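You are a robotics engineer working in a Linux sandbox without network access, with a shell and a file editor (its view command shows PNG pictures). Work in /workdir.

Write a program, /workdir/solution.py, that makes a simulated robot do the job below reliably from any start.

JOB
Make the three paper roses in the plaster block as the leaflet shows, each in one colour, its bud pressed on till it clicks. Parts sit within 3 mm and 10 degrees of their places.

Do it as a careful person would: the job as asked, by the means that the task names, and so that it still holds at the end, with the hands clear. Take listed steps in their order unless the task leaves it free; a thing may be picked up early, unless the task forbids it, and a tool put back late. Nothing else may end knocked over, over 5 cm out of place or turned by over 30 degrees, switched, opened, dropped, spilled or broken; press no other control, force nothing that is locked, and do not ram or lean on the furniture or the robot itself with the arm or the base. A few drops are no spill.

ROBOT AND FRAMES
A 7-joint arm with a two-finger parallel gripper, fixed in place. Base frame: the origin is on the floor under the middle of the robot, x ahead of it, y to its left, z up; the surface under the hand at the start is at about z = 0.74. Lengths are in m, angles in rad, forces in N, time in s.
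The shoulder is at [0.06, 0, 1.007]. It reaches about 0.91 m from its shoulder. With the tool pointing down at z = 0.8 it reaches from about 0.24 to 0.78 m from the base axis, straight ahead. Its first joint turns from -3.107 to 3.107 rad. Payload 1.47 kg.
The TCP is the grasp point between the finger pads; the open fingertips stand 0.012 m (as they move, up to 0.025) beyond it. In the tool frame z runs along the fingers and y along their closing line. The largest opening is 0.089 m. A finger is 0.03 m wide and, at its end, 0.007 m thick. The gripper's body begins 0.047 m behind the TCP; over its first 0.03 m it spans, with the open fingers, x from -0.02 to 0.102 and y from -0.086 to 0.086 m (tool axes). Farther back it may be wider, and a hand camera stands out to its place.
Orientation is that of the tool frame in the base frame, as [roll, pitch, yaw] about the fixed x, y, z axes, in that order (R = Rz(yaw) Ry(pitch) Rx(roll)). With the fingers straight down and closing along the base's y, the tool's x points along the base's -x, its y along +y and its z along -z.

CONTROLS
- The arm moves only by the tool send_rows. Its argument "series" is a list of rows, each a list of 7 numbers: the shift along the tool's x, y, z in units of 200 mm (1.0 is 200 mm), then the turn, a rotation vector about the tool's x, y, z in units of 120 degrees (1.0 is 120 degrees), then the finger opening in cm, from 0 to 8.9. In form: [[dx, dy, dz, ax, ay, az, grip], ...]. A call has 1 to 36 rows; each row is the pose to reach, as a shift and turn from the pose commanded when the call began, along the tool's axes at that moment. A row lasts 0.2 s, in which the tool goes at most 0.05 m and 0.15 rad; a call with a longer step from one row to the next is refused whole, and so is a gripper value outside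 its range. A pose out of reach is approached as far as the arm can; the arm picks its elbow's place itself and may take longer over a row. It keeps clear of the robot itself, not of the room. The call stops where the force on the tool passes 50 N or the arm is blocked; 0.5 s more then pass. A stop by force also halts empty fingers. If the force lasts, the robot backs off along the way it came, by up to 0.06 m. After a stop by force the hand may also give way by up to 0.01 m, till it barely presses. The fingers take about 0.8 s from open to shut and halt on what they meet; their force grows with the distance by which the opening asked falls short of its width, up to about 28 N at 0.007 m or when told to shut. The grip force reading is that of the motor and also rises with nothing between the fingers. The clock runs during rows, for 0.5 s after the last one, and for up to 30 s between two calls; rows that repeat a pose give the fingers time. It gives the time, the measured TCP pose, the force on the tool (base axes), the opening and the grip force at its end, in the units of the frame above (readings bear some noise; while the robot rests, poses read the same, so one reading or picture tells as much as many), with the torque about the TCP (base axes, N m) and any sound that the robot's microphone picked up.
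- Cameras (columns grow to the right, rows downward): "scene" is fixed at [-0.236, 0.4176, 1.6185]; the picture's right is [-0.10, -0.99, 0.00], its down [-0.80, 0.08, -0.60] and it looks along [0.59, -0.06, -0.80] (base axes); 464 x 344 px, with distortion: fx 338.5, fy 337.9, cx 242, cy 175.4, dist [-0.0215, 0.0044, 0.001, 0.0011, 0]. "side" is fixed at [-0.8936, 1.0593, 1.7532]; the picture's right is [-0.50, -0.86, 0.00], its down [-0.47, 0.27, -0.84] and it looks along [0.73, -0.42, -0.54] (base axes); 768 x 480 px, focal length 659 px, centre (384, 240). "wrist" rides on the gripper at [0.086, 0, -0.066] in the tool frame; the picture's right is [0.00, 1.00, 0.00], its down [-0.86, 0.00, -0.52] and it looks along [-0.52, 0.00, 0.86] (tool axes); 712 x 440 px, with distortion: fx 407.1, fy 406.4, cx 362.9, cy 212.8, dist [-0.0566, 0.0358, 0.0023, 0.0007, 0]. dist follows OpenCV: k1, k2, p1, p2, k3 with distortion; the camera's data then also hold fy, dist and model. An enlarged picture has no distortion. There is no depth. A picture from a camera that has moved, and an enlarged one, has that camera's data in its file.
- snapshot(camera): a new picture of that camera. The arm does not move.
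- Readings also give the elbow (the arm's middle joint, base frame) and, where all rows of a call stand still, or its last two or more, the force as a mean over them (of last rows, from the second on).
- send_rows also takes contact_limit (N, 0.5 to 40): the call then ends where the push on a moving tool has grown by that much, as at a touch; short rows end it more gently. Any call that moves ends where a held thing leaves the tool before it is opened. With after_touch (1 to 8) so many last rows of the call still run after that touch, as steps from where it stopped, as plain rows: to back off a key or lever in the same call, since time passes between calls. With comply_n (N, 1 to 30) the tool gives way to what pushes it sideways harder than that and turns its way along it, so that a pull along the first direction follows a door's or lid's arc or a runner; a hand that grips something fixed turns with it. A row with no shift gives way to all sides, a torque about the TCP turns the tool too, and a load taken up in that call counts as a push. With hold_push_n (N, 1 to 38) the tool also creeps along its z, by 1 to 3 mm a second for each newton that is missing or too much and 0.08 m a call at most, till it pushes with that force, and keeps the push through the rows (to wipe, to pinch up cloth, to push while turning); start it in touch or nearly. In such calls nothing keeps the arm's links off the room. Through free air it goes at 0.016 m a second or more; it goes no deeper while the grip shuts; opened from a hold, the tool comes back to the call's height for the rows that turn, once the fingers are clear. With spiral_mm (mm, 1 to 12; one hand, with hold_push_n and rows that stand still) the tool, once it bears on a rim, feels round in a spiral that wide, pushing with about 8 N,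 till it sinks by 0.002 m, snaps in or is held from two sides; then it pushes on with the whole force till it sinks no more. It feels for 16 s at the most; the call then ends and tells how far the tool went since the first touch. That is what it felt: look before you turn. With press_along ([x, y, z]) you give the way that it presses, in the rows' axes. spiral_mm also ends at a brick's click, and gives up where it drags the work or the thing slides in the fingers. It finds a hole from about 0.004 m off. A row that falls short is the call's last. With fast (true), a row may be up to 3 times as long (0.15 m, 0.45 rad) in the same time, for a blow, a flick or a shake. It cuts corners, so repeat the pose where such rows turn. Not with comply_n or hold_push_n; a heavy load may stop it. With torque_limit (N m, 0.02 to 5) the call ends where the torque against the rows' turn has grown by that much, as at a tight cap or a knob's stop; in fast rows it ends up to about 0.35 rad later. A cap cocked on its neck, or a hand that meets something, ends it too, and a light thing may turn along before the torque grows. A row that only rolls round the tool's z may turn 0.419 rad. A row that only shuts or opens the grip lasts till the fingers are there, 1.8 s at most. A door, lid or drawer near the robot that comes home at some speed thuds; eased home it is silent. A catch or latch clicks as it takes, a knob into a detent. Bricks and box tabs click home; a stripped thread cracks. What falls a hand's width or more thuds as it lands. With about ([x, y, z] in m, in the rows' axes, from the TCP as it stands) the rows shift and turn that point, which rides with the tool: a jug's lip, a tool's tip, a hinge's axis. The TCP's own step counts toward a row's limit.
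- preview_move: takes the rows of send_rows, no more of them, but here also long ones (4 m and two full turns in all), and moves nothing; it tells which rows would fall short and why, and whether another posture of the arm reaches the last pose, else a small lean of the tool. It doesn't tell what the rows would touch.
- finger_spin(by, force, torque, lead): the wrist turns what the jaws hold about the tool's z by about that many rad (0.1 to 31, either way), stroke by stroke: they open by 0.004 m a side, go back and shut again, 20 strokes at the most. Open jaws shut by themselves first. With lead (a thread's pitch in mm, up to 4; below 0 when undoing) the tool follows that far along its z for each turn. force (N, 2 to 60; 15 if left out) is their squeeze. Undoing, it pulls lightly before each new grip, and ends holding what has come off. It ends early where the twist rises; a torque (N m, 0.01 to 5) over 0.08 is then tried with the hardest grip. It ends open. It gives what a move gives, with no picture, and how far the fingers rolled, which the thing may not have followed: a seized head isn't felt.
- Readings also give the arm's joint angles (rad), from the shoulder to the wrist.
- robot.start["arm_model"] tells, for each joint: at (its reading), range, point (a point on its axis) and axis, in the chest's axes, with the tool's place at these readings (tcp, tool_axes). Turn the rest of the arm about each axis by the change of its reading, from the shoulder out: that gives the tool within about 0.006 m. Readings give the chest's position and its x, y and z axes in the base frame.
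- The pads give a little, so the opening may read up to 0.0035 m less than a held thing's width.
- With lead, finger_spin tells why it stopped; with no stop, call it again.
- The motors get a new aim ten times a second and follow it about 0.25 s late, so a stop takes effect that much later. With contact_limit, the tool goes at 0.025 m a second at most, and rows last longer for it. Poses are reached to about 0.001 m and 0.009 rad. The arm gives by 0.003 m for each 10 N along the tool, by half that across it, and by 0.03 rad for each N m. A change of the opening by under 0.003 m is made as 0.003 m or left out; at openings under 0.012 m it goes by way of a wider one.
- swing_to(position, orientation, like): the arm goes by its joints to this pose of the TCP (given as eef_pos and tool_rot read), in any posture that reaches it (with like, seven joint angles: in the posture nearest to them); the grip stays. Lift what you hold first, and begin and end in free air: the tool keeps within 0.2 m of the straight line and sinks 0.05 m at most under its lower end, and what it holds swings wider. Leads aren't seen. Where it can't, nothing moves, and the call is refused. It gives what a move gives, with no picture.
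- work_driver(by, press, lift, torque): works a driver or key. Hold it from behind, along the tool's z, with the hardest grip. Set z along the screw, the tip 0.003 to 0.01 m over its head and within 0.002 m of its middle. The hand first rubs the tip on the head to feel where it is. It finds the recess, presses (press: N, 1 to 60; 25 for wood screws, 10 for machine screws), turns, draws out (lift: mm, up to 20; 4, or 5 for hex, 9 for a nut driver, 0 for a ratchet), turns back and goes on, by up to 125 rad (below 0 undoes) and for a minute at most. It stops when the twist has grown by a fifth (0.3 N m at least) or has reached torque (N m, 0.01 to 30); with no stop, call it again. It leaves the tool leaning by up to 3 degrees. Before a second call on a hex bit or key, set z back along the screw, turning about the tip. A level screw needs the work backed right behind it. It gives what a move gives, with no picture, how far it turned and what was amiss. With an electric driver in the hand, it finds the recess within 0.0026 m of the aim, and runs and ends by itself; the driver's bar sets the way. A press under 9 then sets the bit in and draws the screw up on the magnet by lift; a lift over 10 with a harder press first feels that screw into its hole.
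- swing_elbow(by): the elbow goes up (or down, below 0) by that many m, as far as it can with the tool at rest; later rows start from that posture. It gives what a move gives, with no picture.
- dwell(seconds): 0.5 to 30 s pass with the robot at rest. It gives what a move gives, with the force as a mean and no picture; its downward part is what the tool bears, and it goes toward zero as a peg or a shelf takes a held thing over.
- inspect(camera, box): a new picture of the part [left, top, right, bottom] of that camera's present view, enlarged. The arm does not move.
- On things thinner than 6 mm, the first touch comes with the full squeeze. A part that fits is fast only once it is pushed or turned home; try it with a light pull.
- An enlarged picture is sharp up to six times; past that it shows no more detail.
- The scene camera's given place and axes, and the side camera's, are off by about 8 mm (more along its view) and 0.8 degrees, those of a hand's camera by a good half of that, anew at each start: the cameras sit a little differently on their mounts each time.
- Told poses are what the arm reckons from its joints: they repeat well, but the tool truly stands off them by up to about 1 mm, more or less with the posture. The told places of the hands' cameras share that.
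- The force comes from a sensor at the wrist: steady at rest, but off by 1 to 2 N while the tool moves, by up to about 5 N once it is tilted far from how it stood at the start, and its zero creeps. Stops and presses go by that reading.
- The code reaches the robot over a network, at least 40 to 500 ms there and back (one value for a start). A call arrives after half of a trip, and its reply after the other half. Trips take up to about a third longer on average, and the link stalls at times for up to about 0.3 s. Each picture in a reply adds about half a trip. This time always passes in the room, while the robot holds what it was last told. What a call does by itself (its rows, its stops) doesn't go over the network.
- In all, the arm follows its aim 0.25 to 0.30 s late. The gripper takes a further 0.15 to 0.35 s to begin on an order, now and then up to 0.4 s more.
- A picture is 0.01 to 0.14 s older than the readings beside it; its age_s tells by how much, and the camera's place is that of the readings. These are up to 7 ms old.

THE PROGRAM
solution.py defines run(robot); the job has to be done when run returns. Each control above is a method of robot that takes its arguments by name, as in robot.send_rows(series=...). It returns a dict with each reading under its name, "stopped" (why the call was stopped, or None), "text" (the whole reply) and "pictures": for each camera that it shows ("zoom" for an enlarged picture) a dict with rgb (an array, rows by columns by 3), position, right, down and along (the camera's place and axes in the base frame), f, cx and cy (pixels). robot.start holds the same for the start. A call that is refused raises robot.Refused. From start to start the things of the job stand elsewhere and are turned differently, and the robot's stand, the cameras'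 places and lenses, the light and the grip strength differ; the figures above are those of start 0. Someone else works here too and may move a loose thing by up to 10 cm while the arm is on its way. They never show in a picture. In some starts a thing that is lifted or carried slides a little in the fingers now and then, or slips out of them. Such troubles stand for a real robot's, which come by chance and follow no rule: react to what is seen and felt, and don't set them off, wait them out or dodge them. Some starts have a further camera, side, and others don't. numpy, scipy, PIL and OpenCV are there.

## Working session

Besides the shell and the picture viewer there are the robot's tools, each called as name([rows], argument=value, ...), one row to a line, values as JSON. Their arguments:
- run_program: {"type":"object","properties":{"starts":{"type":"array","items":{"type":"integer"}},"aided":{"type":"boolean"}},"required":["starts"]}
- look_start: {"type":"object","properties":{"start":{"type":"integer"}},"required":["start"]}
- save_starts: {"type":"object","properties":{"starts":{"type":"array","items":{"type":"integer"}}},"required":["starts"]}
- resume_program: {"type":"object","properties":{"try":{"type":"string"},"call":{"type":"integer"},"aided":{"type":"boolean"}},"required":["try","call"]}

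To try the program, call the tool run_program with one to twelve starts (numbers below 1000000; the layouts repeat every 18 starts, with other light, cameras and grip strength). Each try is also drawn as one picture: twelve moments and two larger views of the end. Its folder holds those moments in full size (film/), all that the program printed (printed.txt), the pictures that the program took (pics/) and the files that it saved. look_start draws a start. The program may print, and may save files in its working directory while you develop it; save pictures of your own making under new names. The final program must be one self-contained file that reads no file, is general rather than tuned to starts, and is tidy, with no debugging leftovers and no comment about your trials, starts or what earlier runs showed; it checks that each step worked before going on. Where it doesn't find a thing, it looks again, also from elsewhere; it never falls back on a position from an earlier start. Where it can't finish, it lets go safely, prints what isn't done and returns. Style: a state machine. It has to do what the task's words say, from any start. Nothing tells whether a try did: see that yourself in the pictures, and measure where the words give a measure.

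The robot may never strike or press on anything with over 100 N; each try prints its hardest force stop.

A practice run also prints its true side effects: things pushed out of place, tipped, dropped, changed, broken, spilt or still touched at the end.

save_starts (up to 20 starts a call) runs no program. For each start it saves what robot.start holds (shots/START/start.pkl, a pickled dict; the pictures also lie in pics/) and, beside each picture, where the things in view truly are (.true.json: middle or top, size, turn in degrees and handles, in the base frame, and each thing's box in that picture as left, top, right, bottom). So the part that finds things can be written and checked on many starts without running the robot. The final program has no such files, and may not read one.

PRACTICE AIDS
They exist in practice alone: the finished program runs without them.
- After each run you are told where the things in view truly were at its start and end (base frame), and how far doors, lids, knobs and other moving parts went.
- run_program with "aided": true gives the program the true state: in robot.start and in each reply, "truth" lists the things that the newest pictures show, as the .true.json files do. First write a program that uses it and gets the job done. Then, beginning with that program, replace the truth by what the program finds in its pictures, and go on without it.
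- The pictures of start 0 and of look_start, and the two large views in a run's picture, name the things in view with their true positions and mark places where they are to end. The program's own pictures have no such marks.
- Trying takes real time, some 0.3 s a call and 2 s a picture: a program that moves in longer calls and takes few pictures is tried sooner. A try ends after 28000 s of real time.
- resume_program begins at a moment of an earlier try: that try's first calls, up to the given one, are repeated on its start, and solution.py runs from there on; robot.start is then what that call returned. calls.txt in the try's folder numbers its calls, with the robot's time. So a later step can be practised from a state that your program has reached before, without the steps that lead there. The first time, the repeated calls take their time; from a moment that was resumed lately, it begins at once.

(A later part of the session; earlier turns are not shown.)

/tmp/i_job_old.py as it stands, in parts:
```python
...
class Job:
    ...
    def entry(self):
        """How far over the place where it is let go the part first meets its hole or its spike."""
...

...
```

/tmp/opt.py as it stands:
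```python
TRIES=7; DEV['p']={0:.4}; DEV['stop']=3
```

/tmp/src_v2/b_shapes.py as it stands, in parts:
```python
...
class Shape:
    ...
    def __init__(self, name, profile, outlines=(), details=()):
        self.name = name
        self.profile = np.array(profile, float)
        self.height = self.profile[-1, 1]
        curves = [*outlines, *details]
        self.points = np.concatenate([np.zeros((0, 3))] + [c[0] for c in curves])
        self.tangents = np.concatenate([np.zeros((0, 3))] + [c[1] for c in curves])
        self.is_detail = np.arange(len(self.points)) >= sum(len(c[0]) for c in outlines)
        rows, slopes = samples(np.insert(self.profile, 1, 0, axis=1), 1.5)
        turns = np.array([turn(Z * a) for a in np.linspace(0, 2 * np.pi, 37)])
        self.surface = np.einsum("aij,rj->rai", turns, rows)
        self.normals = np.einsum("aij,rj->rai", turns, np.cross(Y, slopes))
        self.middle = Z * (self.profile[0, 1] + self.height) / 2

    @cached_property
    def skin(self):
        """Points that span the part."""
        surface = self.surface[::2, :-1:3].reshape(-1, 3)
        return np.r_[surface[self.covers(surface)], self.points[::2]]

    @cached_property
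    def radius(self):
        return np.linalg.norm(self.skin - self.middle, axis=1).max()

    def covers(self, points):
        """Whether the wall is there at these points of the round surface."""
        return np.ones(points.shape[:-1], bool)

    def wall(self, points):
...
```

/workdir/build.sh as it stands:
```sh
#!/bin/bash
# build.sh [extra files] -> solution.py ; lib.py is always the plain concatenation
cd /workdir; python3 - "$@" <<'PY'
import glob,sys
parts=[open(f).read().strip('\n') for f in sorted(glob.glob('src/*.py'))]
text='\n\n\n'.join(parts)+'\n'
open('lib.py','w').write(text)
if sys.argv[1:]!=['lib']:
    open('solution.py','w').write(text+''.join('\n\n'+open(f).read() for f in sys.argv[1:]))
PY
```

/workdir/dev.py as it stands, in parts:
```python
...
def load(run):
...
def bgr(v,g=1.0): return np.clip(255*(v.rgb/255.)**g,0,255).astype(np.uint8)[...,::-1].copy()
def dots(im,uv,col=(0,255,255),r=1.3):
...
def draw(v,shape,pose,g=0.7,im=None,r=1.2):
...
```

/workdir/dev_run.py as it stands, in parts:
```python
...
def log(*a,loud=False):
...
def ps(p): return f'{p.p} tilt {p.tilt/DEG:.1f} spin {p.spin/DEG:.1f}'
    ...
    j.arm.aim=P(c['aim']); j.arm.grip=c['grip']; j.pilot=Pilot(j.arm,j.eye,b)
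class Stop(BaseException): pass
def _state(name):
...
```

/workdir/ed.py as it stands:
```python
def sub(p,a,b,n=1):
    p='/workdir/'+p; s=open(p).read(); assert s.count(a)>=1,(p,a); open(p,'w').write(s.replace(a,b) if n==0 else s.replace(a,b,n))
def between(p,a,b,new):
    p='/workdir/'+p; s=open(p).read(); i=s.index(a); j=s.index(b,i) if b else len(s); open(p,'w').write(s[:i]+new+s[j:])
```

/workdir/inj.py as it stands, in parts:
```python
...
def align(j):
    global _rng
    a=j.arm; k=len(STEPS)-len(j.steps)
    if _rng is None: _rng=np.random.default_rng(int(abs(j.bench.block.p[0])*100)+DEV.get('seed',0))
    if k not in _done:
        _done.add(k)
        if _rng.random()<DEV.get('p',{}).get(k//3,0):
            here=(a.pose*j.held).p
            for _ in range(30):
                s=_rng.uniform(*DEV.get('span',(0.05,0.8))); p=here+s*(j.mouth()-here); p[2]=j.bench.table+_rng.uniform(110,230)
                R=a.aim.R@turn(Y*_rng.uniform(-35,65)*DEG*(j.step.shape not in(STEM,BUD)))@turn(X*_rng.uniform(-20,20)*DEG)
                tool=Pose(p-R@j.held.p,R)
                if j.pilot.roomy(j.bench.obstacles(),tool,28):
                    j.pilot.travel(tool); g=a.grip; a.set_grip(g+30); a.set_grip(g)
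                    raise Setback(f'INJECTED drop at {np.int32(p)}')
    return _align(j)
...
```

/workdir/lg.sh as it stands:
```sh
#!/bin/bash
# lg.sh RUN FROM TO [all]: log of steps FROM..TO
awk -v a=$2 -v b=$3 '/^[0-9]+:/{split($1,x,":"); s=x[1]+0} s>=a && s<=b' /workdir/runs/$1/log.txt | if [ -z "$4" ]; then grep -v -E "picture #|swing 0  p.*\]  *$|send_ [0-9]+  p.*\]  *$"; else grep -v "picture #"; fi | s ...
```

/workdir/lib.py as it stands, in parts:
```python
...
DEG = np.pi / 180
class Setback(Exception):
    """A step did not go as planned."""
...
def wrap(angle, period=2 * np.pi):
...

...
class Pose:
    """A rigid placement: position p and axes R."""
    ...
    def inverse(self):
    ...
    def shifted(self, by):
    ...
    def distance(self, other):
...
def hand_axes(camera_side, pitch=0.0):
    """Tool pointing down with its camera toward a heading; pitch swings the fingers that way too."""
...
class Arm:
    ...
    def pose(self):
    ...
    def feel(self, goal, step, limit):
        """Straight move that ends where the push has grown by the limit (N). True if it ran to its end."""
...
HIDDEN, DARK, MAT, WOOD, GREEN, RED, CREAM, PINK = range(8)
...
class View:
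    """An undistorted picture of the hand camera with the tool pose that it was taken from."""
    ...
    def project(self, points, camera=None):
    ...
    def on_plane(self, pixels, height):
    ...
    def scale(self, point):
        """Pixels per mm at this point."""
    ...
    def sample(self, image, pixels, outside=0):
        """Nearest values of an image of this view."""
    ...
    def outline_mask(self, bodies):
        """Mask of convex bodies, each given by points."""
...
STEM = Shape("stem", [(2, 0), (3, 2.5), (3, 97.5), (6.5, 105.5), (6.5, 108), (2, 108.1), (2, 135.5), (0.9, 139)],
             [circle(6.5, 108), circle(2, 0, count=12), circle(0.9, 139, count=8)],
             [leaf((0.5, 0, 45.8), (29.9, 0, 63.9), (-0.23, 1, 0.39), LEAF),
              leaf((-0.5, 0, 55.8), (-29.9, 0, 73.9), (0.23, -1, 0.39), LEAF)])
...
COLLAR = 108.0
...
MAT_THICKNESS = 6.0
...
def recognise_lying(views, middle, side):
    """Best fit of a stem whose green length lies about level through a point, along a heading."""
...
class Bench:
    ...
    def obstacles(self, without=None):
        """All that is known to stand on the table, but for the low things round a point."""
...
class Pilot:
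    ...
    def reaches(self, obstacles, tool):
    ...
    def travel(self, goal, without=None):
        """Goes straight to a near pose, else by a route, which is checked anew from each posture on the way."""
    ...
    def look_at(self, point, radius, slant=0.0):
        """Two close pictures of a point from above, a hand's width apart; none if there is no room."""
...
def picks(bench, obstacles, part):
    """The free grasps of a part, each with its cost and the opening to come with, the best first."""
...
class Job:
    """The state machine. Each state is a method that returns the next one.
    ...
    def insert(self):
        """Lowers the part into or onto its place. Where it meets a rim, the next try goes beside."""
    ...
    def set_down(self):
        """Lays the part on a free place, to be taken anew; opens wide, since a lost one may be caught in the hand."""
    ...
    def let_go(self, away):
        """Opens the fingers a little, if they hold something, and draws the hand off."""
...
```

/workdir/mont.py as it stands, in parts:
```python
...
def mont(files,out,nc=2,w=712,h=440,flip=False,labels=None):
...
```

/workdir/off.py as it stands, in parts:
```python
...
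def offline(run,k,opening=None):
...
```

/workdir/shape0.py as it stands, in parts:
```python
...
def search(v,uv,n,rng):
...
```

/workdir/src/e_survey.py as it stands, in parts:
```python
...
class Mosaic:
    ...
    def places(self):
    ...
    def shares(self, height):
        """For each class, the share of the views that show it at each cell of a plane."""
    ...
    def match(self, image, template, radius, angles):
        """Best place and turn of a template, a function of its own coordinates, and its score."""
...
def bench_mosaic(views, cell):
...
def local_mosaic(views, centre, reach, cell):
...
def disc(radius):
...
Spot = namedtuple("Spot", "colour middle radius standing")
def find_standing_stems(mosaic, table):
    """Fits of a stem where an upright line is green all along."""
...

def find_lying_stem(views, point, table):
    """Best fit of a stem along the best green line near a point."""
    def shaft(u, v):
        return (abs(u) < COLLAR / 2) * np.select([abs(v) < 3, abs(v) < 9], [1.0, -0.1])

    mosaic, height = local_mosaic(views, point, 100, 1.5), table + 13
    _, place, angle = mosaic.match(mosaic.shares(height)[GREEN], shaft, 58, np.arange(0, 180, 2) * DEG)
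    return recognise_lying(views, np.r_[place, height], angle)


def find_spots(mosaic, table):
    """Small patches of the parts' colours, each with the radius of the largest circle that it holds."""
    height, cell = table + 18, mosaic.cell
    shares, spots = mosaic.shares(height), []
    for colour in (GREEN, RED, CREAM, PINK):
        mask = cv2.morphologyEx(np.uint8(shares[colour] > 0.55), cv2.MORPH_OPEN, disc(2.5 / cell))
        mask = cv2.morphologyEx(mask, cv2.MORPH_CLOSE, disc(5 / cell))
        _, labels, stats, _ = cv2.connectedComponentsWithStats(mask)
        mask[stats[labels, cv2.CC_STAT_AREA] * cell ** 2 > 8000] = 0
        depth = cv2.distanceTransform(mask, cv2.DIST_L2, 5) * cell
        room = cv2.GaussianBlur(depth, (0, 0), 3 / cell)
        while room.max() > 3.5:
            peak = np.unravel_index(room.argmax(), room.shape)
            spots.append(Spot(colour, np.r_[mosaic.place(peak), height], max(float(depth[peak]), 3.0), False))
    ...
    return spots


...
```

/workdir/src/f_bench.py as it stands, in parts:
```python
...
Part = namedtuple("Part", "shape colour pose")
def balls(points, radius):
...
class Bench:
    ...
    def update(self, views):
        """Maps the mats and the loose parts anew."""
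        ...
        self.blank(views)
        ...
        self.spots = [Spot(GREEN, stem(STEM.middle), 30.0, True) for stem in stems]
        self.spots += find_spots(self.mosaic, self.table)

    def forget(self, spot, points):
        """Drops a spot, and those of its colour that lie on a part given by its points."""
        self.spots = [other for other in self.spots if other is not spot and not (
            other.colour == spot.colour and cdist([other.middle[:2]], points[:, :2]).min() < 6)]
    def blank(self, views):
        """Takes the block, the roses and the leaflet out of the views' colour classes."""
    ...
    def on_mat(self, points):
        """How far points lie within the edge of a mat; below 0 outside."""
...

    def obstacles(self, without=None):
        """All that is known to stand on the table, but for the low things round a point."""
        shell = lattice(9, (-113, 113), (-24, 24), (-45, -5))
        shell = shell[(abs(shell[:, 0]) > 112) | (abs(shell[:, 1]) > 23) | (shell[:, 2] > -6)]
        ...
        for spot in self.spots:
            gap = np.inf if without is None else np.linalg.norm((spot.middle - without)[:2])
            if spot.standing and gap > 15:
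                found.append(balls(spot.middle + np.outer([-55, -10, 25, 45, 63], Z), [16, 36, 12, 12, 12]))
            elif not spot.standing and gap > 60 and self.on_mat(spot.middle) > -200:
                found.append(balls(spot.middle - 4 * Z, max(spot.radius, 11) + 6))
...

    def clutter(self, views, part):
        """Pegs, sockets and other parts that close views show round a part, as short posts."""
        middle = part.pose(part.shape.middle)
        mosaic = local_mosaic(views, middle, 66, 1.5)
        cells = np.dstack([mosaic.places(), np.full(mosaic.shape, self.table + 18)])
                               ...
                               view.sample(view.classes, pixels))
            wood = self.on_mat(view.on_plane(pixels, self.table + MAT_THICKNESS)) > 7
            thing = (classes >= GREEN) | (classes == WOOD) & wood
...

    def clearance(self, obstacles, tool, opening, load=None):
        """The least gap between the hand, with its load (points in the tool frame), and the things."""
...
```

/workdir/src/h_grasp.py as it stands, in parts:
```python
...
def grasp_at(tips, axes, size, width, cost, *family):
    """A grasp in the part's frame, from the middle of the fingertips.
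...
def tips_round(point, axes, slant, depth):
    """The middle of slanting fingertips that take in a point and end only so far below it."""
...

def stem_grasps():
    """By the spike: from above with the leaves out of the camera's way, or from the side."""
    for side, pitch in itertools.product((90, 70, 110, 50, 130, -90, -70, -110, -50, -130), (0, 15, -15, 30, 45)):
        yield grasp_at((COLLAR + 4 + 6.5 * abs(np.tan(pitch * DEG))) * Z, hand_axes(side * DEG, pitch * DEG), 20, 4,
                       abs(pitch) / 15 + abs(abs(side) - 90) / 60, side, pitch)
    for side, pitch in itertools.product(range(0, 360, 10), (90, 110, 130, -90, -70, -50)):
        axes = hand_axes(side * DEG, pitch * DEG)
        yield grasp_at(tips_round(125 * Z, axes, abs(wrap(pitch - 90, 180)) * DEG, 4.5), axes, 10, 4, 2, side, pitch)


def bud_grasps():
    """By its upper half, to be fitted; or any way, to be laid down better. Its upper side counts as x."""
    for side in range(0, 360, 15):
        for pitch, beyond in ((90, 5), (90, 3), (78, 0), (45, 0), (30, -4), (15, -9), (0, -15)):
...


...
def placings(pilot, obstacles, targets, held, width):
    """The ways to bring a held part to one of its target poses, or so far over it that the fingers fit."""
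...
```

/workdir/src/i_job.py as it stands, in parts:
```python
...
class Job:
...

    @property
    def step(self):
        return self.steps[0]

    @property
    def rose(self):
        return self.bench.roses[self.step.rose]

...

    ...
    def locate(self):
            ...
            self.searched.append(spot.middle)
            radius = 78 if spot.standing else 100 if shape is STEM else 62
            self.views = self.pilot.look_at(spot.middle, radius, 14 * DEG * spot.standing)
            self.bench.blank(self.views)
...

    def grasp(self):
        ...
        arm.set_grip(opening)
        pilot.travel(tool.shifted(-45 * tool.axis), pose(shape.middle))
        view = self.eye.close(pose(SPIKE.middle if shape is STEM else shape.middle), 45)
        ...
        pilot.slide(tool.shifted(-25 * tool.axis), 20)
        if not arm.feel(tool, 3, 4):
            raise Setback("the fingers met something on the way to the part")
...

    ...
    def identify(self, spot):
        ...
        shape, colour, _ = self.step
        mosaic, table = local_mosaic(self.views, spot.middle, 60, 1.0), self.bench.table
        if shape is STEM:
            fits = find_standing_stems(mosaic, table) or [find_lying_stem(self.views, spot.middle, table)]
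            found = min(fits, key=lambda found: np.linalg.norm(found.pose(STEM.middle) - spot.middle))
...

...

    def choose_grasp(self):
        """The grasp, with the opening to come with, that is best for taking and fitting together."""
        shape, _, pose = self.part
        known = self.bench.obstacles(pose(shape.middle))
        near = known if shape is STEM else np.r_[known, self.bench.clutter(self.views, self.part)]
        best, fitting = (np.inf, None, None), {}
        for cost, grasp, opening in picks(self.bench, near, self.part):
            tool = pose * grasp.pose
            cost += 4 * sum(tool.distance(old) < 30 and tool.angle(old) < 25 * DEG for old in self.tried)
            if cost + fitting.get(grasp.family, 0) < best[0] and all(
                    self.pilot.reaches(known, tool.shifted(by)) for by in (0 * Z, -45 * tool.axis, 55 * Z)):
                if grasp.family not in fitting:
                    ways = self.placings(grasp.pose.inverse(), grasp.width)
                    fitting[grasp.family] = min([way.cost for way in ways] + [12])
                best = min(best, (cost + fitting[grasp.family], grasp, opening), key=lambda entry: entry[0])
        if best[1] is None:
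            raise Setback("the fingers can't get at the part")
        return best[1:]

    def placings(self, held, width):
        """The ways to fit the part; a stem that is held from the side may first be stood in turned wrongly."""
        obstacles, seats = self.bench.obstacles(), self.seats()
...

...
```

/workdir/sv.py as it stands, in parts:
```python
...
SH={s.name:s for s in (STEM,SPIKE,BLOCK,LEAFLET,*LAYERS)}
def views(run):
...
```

```bash
cd /workdir; for r in 5 8; do echo == $r; ./lg.sh 027_start$r 2 2 | grep -v -E "swing|fit block|spots|recover|survey" | head -42 | cut -c1-200; done
```

```text
== 5
2:locate stem 2 call 111 t 200 real 268
 standing stem #[41, 40] sup 0.67 det 0.88 n 615 [557.95 289.61 746.68] tilt 0.1 spin -92.2 
2:grasp stem 2 call 116 t 207 real 277
 choose_grasp (0.1s) cost 0.0 open 32 in part: [ 0. 0. 136.79] tilt 180.0 spin -90.0 tool [557.81 289.84 883.47] tilt 179.9 spin 65.3
 fit stem #[42] sup 0.69 det 0.79 n 335 [558.18 289.55 746.36] tilt 0.2 spin -92.2 moved [ 0.25 0.03 -0.32] 0.1deg
 121 send_ 9 {'contact_limit': 4} p [557.7 290.1 882.8] w 31.9/0 F [0. 0.2 0.1] 
 held stem #[43] sup 0.85 det 0.82 n 200 [557.62 290.09 801.4 ] tilt 0.3 spin -92.3 moved [-0.86 0.35 -0.37] 0.3deg
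 measure_held (0.0s) held [ -0.52 -0.1 137.3 ] axis [-0. 0. -1.]
2:align stem 2 call 124 t 222 real 292
 126 send_ 2 p [ 478.2 163.1 1056. ] w 29.9/0 F [0. 0.5 0.1] ['heard: thud']
SETBACK 2:align stem call 127: INJECTED drop at [477 162 918]
2:locate stem 2 call 161 t 272 real 360
2:verify stem 2 call 161 t 272 real 360
 standing stem #[59, 60] sup 0.15 det 0.06 n 636 [402.46 49.73 762.51] tilt 3.0 spin 40.6 
SETBACK 2:verify stem call 166: the part is not on its place
2:locate stem 2 call 199 t 337 real 456
 standing stem #[76, 77] sup 0.45 det 0.22 n 618 [512.39 226.66 745.79] tilt 4.1 spin 92.3 
 lying stem #[76, 77] sup 0.79 det 0.79 n 597 [494.34 163.61 744.38] tilt 86.4 spin -15.2 
2:grasp stem 2 call 205 t 361 real 478
 choose_grasp (0.1s) cost 2.0 open 22 in part: [ -0. -23.92 123.19] tilt 110.0 spin 90.0 tool [528.08 280.27 776.03] tilt 163.6 spin 68.8
 fit stem #[78] sup 0.84 det 0.00 n 134 [494.9 164.02 743.46] tilt 85.2 spin -15.2 moved [0.52 0.31 0.53] 1.2deg
 211 send_ 9 {'contact_limit': 4} p [531.1 286.1 799.4] w 22.0/0 F [0.1 0.1 0.7] STOP 3 
SETBACK 2:grasp stem call 211: the fingers met something on the way to the part
2:locate stem 2 call 247 t 420 real 554
 standing stem #[95, 94] sup 0.31 det 0.21 n 619 [369.33 296.6 742.02] tilt 2.1 spin 1.8 
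 lying stem #[94, 95] sup 0.23 det 0.29 n 638 [315.61 269.96 726.91] tilt 51.4 spin 131.2 
 standing stem #[96, 97] sup 0.32 det 0.27 n 617 [ 554.64 -372.05 742.42] tilt 3.1 spin -178.4 
 lying stem #[96, 97] sup 0.36 det 0.24 n 601 [ 557.51 -410.53 754.39] tilt 95.1 spin -26.6 
 standing stem #[99, 98] sup 0.28 det 0.23 n 623 [467.4 385.46 743.08] tilt 0.8 spin -51.9 
 lying stem #[98, 99] sup 0.22 det 0.29 n 586 [417.96 413.43 740.7 ] tilt 65.5 spin 106.3 
2:verify stem 2 call 264 t 468 real 603
 standing stem #[100, 101] sup 0.15 det 0.08 n 612 [404.89 46.41 756.19] tilt 1.2 spin -61.9 
SETBACK 2:verify stem call 268: the part is not on its place
2:locate stem 2 call 301 t 518 real 662
 standing stem #[117, 118] sup 0.33 det 0.25 n 615 [ 555.15 -368.85 743.33] tilt 1.6 spin 94.3 
 lying stem #[117, 118] sup 0.36 det 0.24 n 591 [ 557.94 -410.63 750.84] tilt 93.2 spin 101.0 
 standing stem #[120, 119] sup 0.30 det 0.31 n 623 [377.92 298.65 741.25] tilt 0.8 spin 85.8 
 lying stem #[119, 120] sup 0.23 det 0.31 n 637 [315.27 270.39 725.32] tilt 51.4 spin 133.0 
 standing stem #[122, 121] sup 0.28 det 0.25 n 620 [467.03 386.1 743.88] tilt 0.9 spin -51.5 
 lying stem #[121, 122] sup 0.23 det 0.28 n 588 [418.1 414.97 741.45] tilt 65.4 spin 105.3 
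SETBACK 2:locate stem call 318: the part is not to be seen
2:locate stem 2 call 352 t 608 real 766
== 8
2:locate stem 2 call 164 t 255 real 333
 lying stem #[59, 60] sup 0.79 det 0.68 n 597 [483.58 82.6 742.58] tilt 76.7 spin -162.2 
2:grasp stem 2 call 170 t 265 real 342
 choose_grasp (1.2s) cost 2.0 open 22 in part: [ 4.15 23.56 123.19] tilt 110.0 spin -100.0 tool [506.26 195.09 793.4 ] tilt 163.4 spin -51.1
 fit stem #[61] sup 0.84 det 0.00 n 137 [483.5 83.16 742.74] tilt 76.7 spin -162.2 moved [-0.09 0.56 0.16] 0.0deg
 178 send_ 9 {'contact_limit': 4} p [508.5 196.3 800. ] w 21.7/0 F [-0.2 0.1 1.7] STOP 9 
SETBACK 2:grasp stem call 178: the fingers met something on the way to the part
2:locate stem 2 call 213 t 322 real 431
 standing stem #[77, 78] sup 0.35 det 0.20 n 631 [504.18 154.4 741.57] tilt 3.2 spin -124.8 
 lying stem #[77, 78] sup 0.79 det 0.67 n 611 [483.53 82.5 742.57] tilt 76.7 spin -162.5 
2:grasp stem 2 call 218 t 340 real 448
 choose_grasp (1.5s) cost 2.0 open 22 in part: [ -4.19 23.76 130.25] tilt 130.0 spin -80.0 tool [514.71 201.51 791.68] tilt 139.0 spin -20.5
 fit stem #[79] sup 0.88 det 0.00 n 144 [482.81 83.37 742.65] tilt 76.5 spin -162.7 moved [-0.47 0.79 0.29] 0.3deg
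 225 send_ 9 {'contact_limit': 4} p [520.5 207.2 800.8] w 22.0/0 F [0.2 0. 0.7] STOP 8 
SETBACK 2:grasp stem call 225: the fingers met something on the way to the part
2:locate stem 2 call 260 t 394 real 525
 lying stem #[95, 96] sup 0.79 det 0.69 n 592 [483.67 82.61 742.79] tilt 76.7 spin -162.2 
2:grasp stem 2 call 265 t 415 real 540
 choose_grasp (1.5s) cost 2.0 open 22 in part: [ -3.52 19.98 125. ] tilt 90.0 spin -80.0 tool [511.99 197.64 787.54] tilt 142.1 spin -137.7
 fit stem #[97] sup 0.93 det 0.00 n 125 [483.59 83.46 743.24] tilt 76.7 spin -162.3 moved [-0.04 0.83 0.5 ] 0.1deg
 273 send_ 9 {'contact_limit': 4} p [522.3 192.9 803.8] w 22.0/0 F [ 0.1 -0.3 0.5] STOP 4 
SETBACK 2:grasp stem call 273: the fingers met something on the way to the part
2:locate stem 2 call 308 t 469 real 610
 standing stem #[113, 114] sup 0.34 det 0.31 n 634 [435.14 283.18 748.03] tilt 1.4 spin 79.3 
 lying stem #[113, 114] sup 0.29 det 0.39 n 588 [461.91 265.16 772.84] tilt 101.2 spin -107.9 
 standing stem #[116, 115] sup 0.31 det 0.31 n 626 [ 547.57 -460.64 748.68] tilt 1.5 spin -105.1 
 lying stem #[115, 116] sup 0.25 det 0.31 n 580 [ 503.77 -492.13 775.05] tilt 108.4 spin 27.0 
 standing stem #[118, 117] sup 0.34 det 0.33 n 625 [337.24 195.99 748.43] tilt 1.7 spin 2.1 
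 lying stem #[117, 118] sup 0.24 det 0.41 n 593 [355.94 210.39 801.73] tilt 126.9 spin 27.0 
 standing stem #[119, 120] sup 0.32 det 0.34 n 631 [493.8 163.8 744.57] tilt 3.2 spin 158.1 
 lying stem #[119, 120] sup 0.79 det 0.67 n 612 [483.45 82.6 742.69] tilt 76.6 spin -162.6 
2:grasp stem 2 call 331 t 519 real 666
 choose_grasp (1.2s) cost 2.0 open 22 in part: [ 0. 20.29 125. ] tilt 90.0 spin 90.0 tool [508.64 197.57 789.41] tilt 151.4 spin 27.2
 fit stem #[121] sup 0.87 det 0.51 n 181 [483.43 83.2 742.38] tilt 76.0 spin -164.3 moved [0.42 0.35 0.47] 1.6deg
 338 send_ 9 {'contact_limit': 4} p [514.6 193.7 803.6] w 22.0/0 F [ 0.2 -0.2 0.7] STOP 7 
SETBACK 2:grasp stem call 338: the fingers met something on the way to the part
2:locate stem 2 call 372 t 568 real 731
 standing stem #[138, 137] sup 0.31 det 0.26 n 616 [ 547.43 -461.11 749.92] tilt 3.5 spin 64.4 
 lying stem #[137, 138] sup 0.24 det 0.33 n 593 [ 576.59 -444.88 787.85] tilt 125.0 spin 52.3 
 standing stem #[140, 139] sup 0.34 det 0.26 n 634 [434.71 283.69 747.66] tilt 1.0 spin -113.1 
 lying stem #[139, 140] sup 0.30 det 0.37 n 595 [458.71 273.46 787.47] tilt 124.9 spin 157.3 
 standing stem #[142, 141] sup 0.34 det 0.31 n 635 [337.84 196.32 748.81] tilt 1.6 spin -60.1 
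```

```bash
cd /workdir; grep -n -E "^ +(20[6-9]|21[01]) " runs/027_start5/log.txt | cut -c1-260; grep -n -E "^ +(17[5-8]|27[1-3]) " runs/027_start8/log.txt | cut -c1-260; sed -n '/^ *211/p' runs/027_start5/calls.txt | cut -c1-300; python3 - <<'E'
from sv import *
ims=[]
for run,idx in (('027_start5',(76,78)),('027_start8',(59,61)),('027_start6',()),('027_start13',()),('027_start14',())):
    V=views(run)
    if not idx: idx=[i for i,v in enumerate(V) if 'locate' in v.d['state'] and any(f[3]>.6 and abs(f[2][2,2])<.8 for f in v.d['fits'])][:1]; print(run,idx)
    for i in idx:
        v=V[i]; im=bgr(v,.75)
        for n,p,R,s,d in v.d['fits']:
            if s>.55: draw(v,SH[n],Pose(p,R),im=im,r=.8)
        ims.append(im)
mont(ims,'v/a.png',3,520,390)
E
```

```text
275:   206 send_ 2  p [431.9 187.4 902. ] w 22.0/0 F [0.2 0.4 0.1]  
276:   207 swing 0  p [531.6 292.7 858.3] w 22.0/0 F [0.2 0.4 0.1]   q [ 0.62  0.58  0.    1.54 -0.18  1.27  2.54] want [ 0.62  0.57  0.    1.54 -0.17  1.27  2.54] [532.12 292.31 858.82]
277:   208 send_ 3  p [532.4 292.6 818.8] w 22.0/0 F [0.2 0.3 0.2]  
278:   209 picture #78
280:   210 send_ 2  p [530.5 287.1 801.9] w 22.0/0 F [0.2 0.5 0.2]  
281:   211 send_ 9 {'contact_limit': 4} p [531.1 286.1 799.4] w 22.0/0 F [0.1 0.1 0.7] stopped in row 3: the force on the tool changed by as much as was asked; the commanded pose now lies on the row's line, as far along as the tool got 
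233:   175 send_ 2  p [518.1 198.6 836.2] w 22.0/0 F [0.  0.  0.3]  
234:   176 picture #61
236:   177 send_ 2  p [513.  197.6 817.2] w 22.0/0 F [0.4 0.  0.3]  
237:   178 send_ 9 {'contact_limit': 4} p [508.5 196.3 800. ] w 21.7/0 F [-0.2  0.1  1.7] stopped in row 9: the force on the tool changed by as much as was asked; the commanded pose now lies on the row's line, as far along as the tool got 
352:   271 picture #97
354:   272 send_ 2  p [525.4 191.5 807.9] w 22.0/0 F [ 0.3 -0.2  0.1]  
355:   273 send_ 9 {'contact_limit': 4} p [522.3 192.9 803.8] w 22.0/0 F [ 0.1 -0.3  0.5] stopped in row 4: the force on the tool changed by as much as was asked; the commanded pose now lies on the row's line, as far along as the tool got 
211 373.0 s send_rows
027_start6 [50]
027_start13 [50]
027_start14 [59]
```

View /workdir/v/a.png

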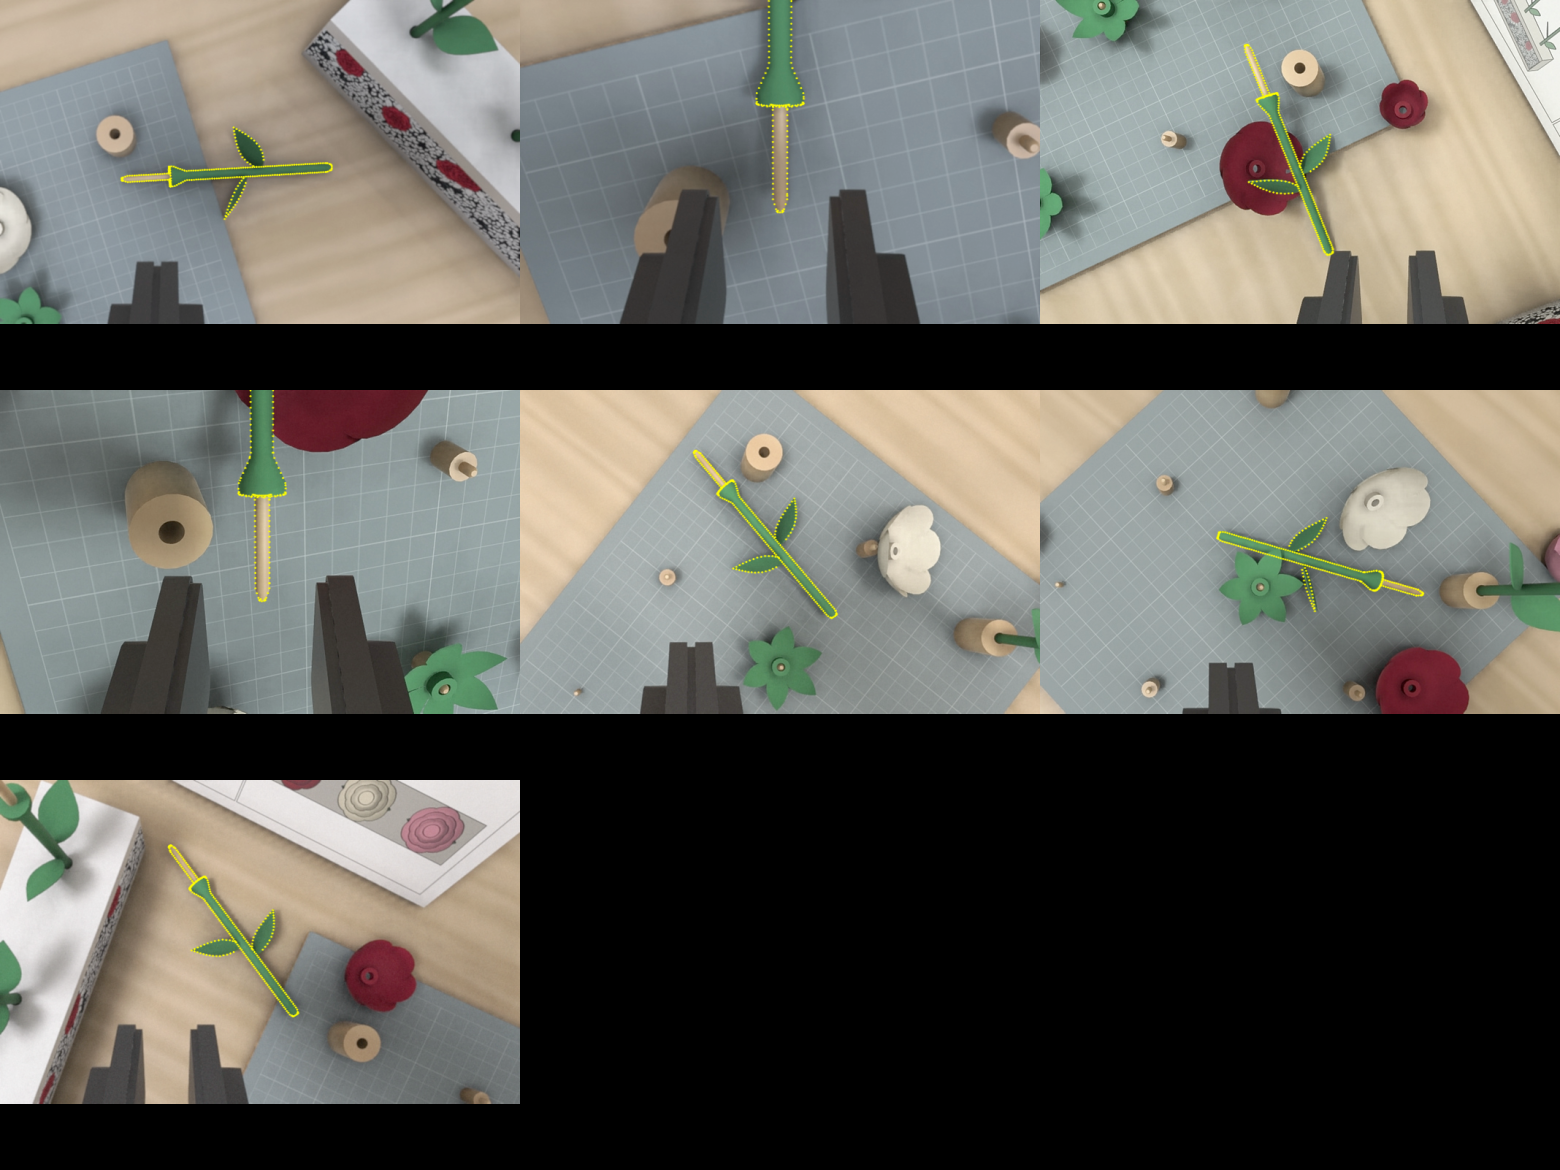

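```bash
cd /workdir; python3 - <<'E'
from ed import *
sub('src/b_shapes.py','''        self.is_detail = np.arange''','''        self.details = [c[0] for c in details]
        self.is_detail = np.arange''')
sub('src/b_shapes.py','''    @cached_property
    def radius(self):''','''    @cached_property
    def bodies(self):
        """Points that span the round part and each detail."""
        return [self.skin[np.hypot(*self.skin.T[:2]) < self.profile[:, 0].max() + 1], *self.details]

    @cached_property
    def radius(self):''')
between('src/e_survey.py','def find_lying_stem','def find_spots','''def find_green_line(mosaic, table):
    """Score, middle and heading of the thin green line that is most like a lying stem."""
    def shaft(u, v):
        weights = (abs(u) < COLLAR / 2) * np.select([abs(v) < 3, abs(v) < 12], [1.0, -0.15])
        return weights / np.sum(weights > 0)

    green = np.max([mosaic.shares(table + z)[GREEN] for z in (6, 14, 22)], axis=0)
    score, place, angle = mosaic.match(green, shaft, 58, np.arange(0, 180, 2) * DEG)
    return score, np.r_[place, table + 14], angle


''')
sub('src/f_bench.py','''        self.spots += find_spots(self.mosaic, self.table)
''','''        self.spots += find_spots(self.mosaic, self.table)
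        score, middle, _ = find_green_line(self.mosaic, self.table)
        if score > 0.35:
            self.spots.append(Spot(GREEN, middle, 6.0, False))
''')
sub('src/i_job.py','''find_standing_stems(mosaic, table) or [find_lying_stem(self.views, spot.middle, table)]''','''find_standing_stems(mosaic, table) or [recognise_lying(self.views, *find_green_line(mosaic, table)[1:])]''')
sub('src/i_job.py','local_mosaic(self.views, spot.middle, 60, 1.0), self.bench.table','local_mosaic(self.views, spot.middle, max(60, 1.4 * shape.radius), 1.0), self.bench.table')
between('src/f_bench.py','''        mosaic = local_mosaic(views, middle, 66''','''            wood = self.on_mat''','''        mosaic = local_mosaic(views, middle, max(66, part.shape.radius + 35), 1.5)
        cells = np.dstack([mosaic.places(), np.full(mosaic.shape, self.table + 18)])
        foreign, bare = np.zeros((2, *mosaic.shape), bool)
        for view in views:
            pixels = view.project(cells)
            own = np.uint8(view.outline_mask(part.pose(body) for body in part.shape.bodies))
            own = cv2.dilate(own, disc(1.7 * view.scale(middle)))
            classes = np.where(view.sample(own, pixels), HIDDEN, view.sample(view.classes, pixels))
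''')
sub('src/i_job.py','near = known if shape is STEM else np.r_','near = known if shape is STEM and pose.tilt < 30 * DEG else np.r_')
between('src/h_grasp.py','def stem_grasps','def bud_grasps','''def stem_grasps():
    """From above by the spike, the leaves out of the camera's way; or from the side by spike, neck or foot."""
    for side, pitch in itertools.product((90, 70, 110, 50, 130, -90, -70, -110, -50, -130), (0, 15, -15, 30, 45)):
        yield grasp_at((COLLAR + 4 + 6.5 * abs(np.tan(pitch * DEG))) * Z, hand_axes(side * DEG, pitch * DEG), 20, 4,
                       abs(pitch) / 15 + abs(abs(side) - 90) / 60, side, pitch)
    for (height, width, cost), depth in itertools.product(((125, 4, 2), (84, 6, 3), (22, 6, 4)), (4.5, 2.2)):
        for side, pitch in itertools.product(range(0, 360, 15), (90, 110, 70, 50, -90, -110, -70, -50)):
            axes = hand_axes(side * DEG, pitch * DEG)
            yield grasp_at(tips_round(height * Z, axes, wrap(pitch - 90, 180) * DEG, depth), axes, width + 3, width,
                           cost + 4.5 - depth, side, pitch, height)


''')
sub('src/i_job.py','if not arm.feel(tool, 3, 4):','if not arm.feel(tool, 3, 4) and arm.aim.distance(tool) > 2:')
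E
cat > t_g.py <<'E'
from off import *
import sv,time,lib
for run in sys.argv[1:]:
    V=sv.views(run); j=offline(run,min(2,max(pickle.load(open(f'runs/{run}/ck.pkl','rb'))['ck'])),20)
    eye=j.eye
    def mk(v):
        w=View.__new__(View); w.__dict__.update({k:x for k,x in v.__dict__.items() if k not in('classes','covered')}); w.tool=Pose(v.tool.p,v.tool.R); w.eye=eye; w.masks={}; return w
    V=[mk(v) for v in V]
    S=[v for v in V if 'survey' in v.d['state']]
    for k in range(0,len(S),15):
        m=bench_mosaic(S[k:k+15],2.0); j.bench.blank(S[k:k+15])
        if k==0 or k>=len(S)-30: 
            j.bench.update(S[k:k+15]); r=find_green_line(m,j.bench.table); print(run,k,'%.2f'%r[0],r[1])
    i=[i for i,v in enumerate(V) if 'locate' in v.d['state'] and any(f[3]>.6 and abs(f[2][2,2])<.8 for f in v.d['fits'])][-2]
    f=[f for f in V[i].d['fits'] if f[3]>.6][-1]; j.views=V[i:i+2]; j.bench.blank(j.views)
    j.part=Part(STEM,GREEN,Pose(f[1],f[2])); j.bench.forget(Spot(GREEN,0,0,0),j.part.pose(STEM.skin)); t=time.time()
    try:
        g,o=j.choose_grasp(); print('  ',ps(j.part.pose),g.family,g.cost,o,ps(j.part.pose*g.pose),[round(w.cost,1) for w in j.placings(g.pose.inverse(),g.width)][:3],round(time.time()-t,1))
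    except Setback as e: print('  ',e)
E
python3 t_g.py 027_start5 027_start6 027_start8 027_start13 027_start14
```

```text
027_start5 0 0.35 [364.  298.  754.1]
027_start5 90 0.85 [510.  216.  754.1]
027_start5 105 0.85 [510.  216.  754.1]
   [494.34 163.61 744.38] tilt 86.4 spin -15.2 (270, -70, 84) 5.3 21 [516.28 238.95 775.74] tilt 163.6 spin 68.8 [np.float64(0.5)] 0.9
027_start6 0 0.34 [444.  296.  752.1]
027_start6 120 0.83 [508.  334.  752.1]
027_start6 135 0.85 [508.  336.  752.1]
   [494.52 283.8  758.16] tilt 92.5 spin 164.5 (90, -70, 125) 2.0 19 [522.98 404.62 776.66] tilt 157.4 spin 86.0 [np.float64(1.6)] 1.1
027_start8 0 0.35 [428.   286.   754.08]
027_start8 105 0.88 [516.   140.   754.08]
027_start8 120 0.87 [516.   140.   754.08]
   [551.26  97.59 750.94] tilt 90.1 spin -149.4 (90, -90, 22) 4.0 21 [534.44 112.22 771.04] tilt 170.4 spin -50.8 [] 1.1
027_start13 0 0.34 [452.   352.   753.07]
027_start13 120 0.86 [490.   336.   753.07]
027_start13 135 0.85 [490.   336.   753.07]
   the fingers can't get at the part
027_start14 0 0.34 [ 492.   -434.    753.47]
027_start14 105 0.89 [ 520.   -168.    753.47]
027_start14 120 0.89 [ 520.   -168.    753.47]
   [ 493.76 -214.24  749.98] tilt 92.7 spin -26.0 (270, -70, 84) 5.3 21 [ 534.52 -143.71  772.43] tilt 157.1 spin 45.7 [np.float64(0.5)] 1.1
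```

```bash
cd /workdir; sed -i 's/if score > 0.35:/if score > 0.5:/' src/f_bench.py; cat >> t_g.py <<'E'
    c=j.bench.clutter(j.views,j.part); print(ps(j.part.pose), j.part.pose(139*Z),j.part.pose(84*Z))
    import dev
    ims=[]
    for v in j.views:
        im=dev.bgr(v,.75); dev.dots(im,v.project(c[len(c)//3:2*len(c)//3,:3]),(0,0,255),2); ims.append(im)
    dev.mont(ims,'v/a.png',2,700,440)
E
python3 t_g.py 027_start13
```

```text
027_start13 0 0.34 [452.   352.   753.07]
027_start13 120 0.86 [490.   336.   753.07]
027_start13 135 0.85 [490.   336.   753.07]
   the fingers can't get at the part
[470.72 384.91 756.65] tilt 93.2 spin 23.6 [523.14 256.41 748.96] [502.4  307.25 752.  ]
```

View /workdir/v/a.png

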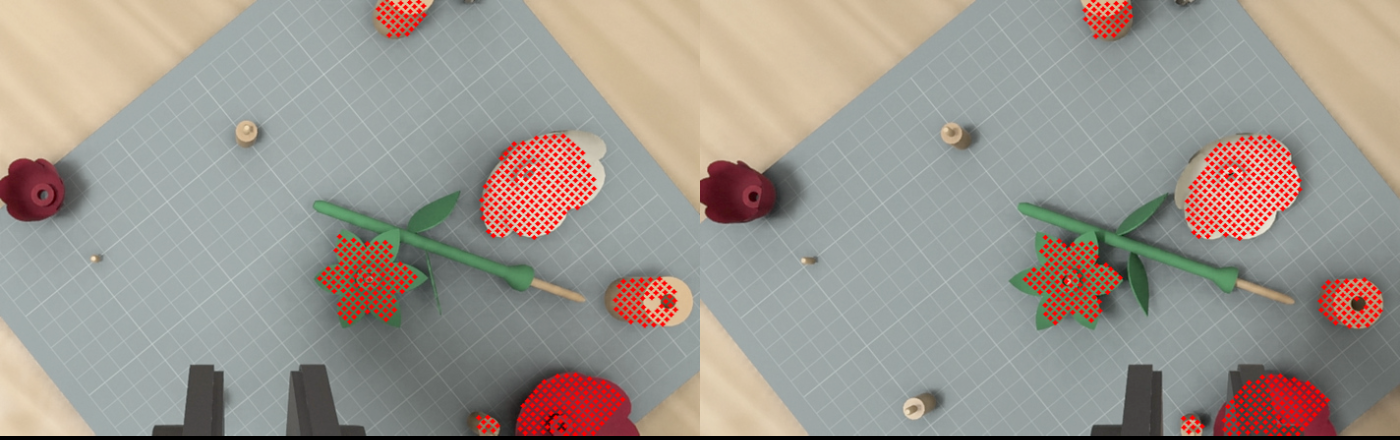

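```bash
cd /workdir; cat >> t_g.py <<'E'
    known=j.bench.obstacles(j.part.pose(STEM.middle))
    print([(s.colour,np.int32(s.middle[:2]).tolist(),round(s.radius)) for s in j.bench.spots if np.linalg.norm(s.middle-j.part.pose(STEM.middle))<130])
    for name,ob in (('known',known),('clutter',c),('floor',known[:1])):
        p=picks(j.bench,np.r_[ob,known[:1]+[400,400,0,0]],j.part); print(name,len(p),[(round(x[0],1),x[1].family) for x in p[:4]])
E
python3 t_g.py 027_start13 | tail -4
```

```text
[(4, [460, 344], 18), (5, [470, 224], 25), (6, [542, 314], 22)]
known 61 [(np.float64(4.1), (90, -90, 22)), (np.float64(4.1), (270, 90, 22)), (np.float64(4.6), (90, -110, 22)), (np.float64(4.6), (270, 110, 22))]
clutter 3 [(np.float64(8.5), (90, -70, 125)), (np.float64(8.5), (270, 70, 125)), (np.float64(8.9), (90, -50, 125))]
floor 66 [(np.float64(4.1), (90, -90, 22)), (np.float64(4.1), (270, 90, 22)), (np.float64(4.6), (90, -110, 22)), (np.float64(4.6), (270, 110, 22))]
```

```bash
cd /workdir; python3 - <<'E'
from ed import *
sub('src/b_shapes.py','''    def covers(self, points):
        """Whether''','''    @property
    def field(self):
        """How far round the part's middle the bench is looked at closely."""
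        return max(62.0, self.radius + 30)

    def covers(self, points):
        """Whether''')
sub('src/i_job.py','max(60, 1.4 * shape.radius)','shape.field')
sub('src/i_job.py','''            radius = 78 if spot.standing else 100 if shape is STEM else 62
            self.views = self.pilot.look_at(spot.middle, radius, 14 * DEG * spot.standing)''','''            self.views = self.pilot.look_at(spot.middle, *((78, 14 * DEG) if spot.standing else (shape.field, 0)))''')
between('src/f_bench.py','    def obstacles(self','        shell = lattice','''    def obstacles(self, without=None):
        """All that is known to stand on the table, but for one part and the low things round it."""
''')
sub('src/f_bench.py','np.linalg.norm((spot.middle - without)[:2])','np.linalg.norm((spot.middle - without.pose(without.shape.middle))[:2])')
sub('src/f_bench.py','''            elif not spot.standing and gap > 60 and''','''            elif not spot.standing and gap > (without.shape.field if without else 0) and''')
between('src/f_bench.py','    def clutter(self','    def clearance','''    def clutter(self, views, part, loose):
        """Pegs, sockets and, if asked, the loose parts that close views show round a part, as short posts."""
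        middle = part.pose(part.shape.middle)
        mosaic = local_mosaic(views, middle, part.shape.field + 4, 1.5)
        cells = np.dstack([mosaic.places(), np.full(mosaic.shape, self.table + 18)])
        foreign, bare = np.zeros((2, *mosaic.shape), bool)
        for view in views:
            pixels = view.project(cells)
            own = np.uint8(view.outline_mask(part.pose(body) for body in part.shape.bodies))
            own = cv2.dilate(own, disc(1.7 * view.scale(middle)))
            classes = np.where(view.sample(own, pixels), HIDDEN, view.sample(view.classes, pixels))
            wood = self.on_mat(view.on_plane(pixels, self.table + MAT_THICKNESS)) > 7
            thing = (classes >= GREEN) & loose | (classes == WOOD) & wood
            foreign |= thing
            bare |= ~thing & (classes != HIDDEN)
        posts = cv2.morphologyEx(np.uint8(foreign & ~bare), cv2.MORPH_OPEN, np.ones((3, 3))) > 0
        return balls([cells[::2, ::2][posts[::2, ::2]] + Z * z for z in (-8, 0, 7)], 3)

''')
between('src/i_job.py','    def choose_grasp(self):','    def placings(self','''    def choose_grasp(self):
        """The best grasp for taking and fitting, with the opening to come with; if need be it nudges loose parts."""
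        shape, _, pose = self.part
        known, fitting = self.bench.obstacles(self.part), {}
        for loose in (True, False):
            best = np.inf, None, None
            for cost, grasp, opening in picks(self.bench, np.r_[known, self.bench.clutter(self.views, self.part, loose)],
                                              self.part):
                tool = pose * grasp.pose
                cost += 4 * sum(tool.distance(old) < 30 and tool.angle(old) < 25 * DEG for old in self.tried)
                if cost + fitting.get(grasp.family, 0) < best[0] and all(
                        self.pilot.reaches(known, tool.shifted(by)) for by in (0 * Z, -45 * tool.axis, 55 * Z)):
                    if grasp.family not in fitting:
                        ways = self.placings(grasp.pose.inverse(), grasp.width)
                        fitting[grasp.family] = min([way.cost for way in ways] + [12])
                    best = min(best, (cost + fitting[grasp.family], grasp, opening), key=lambda entry: entry[0])
            if best[1]:
                return best[1:]
        raise Setback("the fingers can't get at the part")

''')
sub('src/i_job.py','pilot.travel(tool.shifted(-45 * tool.axis), pose(shape.middle))','pilot.travel(tool.shifted(-45 * tool.axis), self.part)')
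E
sed -i '/^    c=j.bench.clutter/,$d' t_g.py; python3 t_g.py 027_start13 027_start8| grep -v ^027; grep -n "align stem call" runs/027_start{5,6,8,13,14}/log.txt; sed -n 1,30p runs/027_start5/calls.txt | head -3
```

```text
   [470.72 384.91 756.65] tilt 93.2 spin 23.6 (90, -50, 84) 3.0 21 [504.38 300.86 775.89] tilt 136.8 spin -71.4 [np.float64(0.3)] 2.1
   [551.26  97.59 750.94] tilt 90.1 spin -149.4 (105, -90, 22) 4.0 16 [538.51 115.66 771.23] tilt 174.6 spin -48.1 [] 1.3
runs/027_start5/log.txt:177:SETBACK 2:align stem call 127: INJECTED drop at [477 162 918]
runs/027_start6/log.txt:126:SETBACK 1:align stem call 94: INJECTED drop at [537 293 907]
runs/027_start8/log.txt:127:SETBACK 1:align stem call 96: INJECTED drop at [503  48 896]
runs/027_start8/log.txt:527:SETBACK 2:align stem call 406: INJECTED drop at [500  59 912]
runs/027_start13/log.txt:126:SETBACK 1:align stem call 94: INJECTED drop at [555 362 926]
runs/027_start14/log.txt:77:SETBACK 0:align stem call 64: INJECTED drop at [ 496 -215  949]
1 1.3 s send_rows
2 7.2 s swing_to
3 8.4 s send_rows
```

```bash
cd /workdir; cat >> inj.py <<'E'
_give=Job.give_up
def give_up(j):
    st=j.step; log(f'GAVE UP {st.shape and st.shape.name} {st.rose}',loud=True)
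    with suppress(Exception):
        if j.held: j.set_down()
    j.let_go(Z)
    j.steps=[s for s in j.steps if s.rose!=st.rose]; j.steps.insert(0,st)
    return j.advance
Job.give_up=give_up
E
sed -i 's/len(STEPS)-len(j.steps)/SI(j)/g' dev_run.py inj.py; sed -i "s/^class Stop(BaseException): pass/class Stop(BaseException): pass\ndef SI(j): return STEPS.index(j.steps[0]) if j.steps else 21/" dev_run.py
echo "TRIES=5; DEV['p']={0:.5}; DEV['stop']=3" > /tmp/opt.py; ./build.sh dev_run.py inj.py /tmp/opt.py; python3 -c "import solution"
```

```text
(no output)
```

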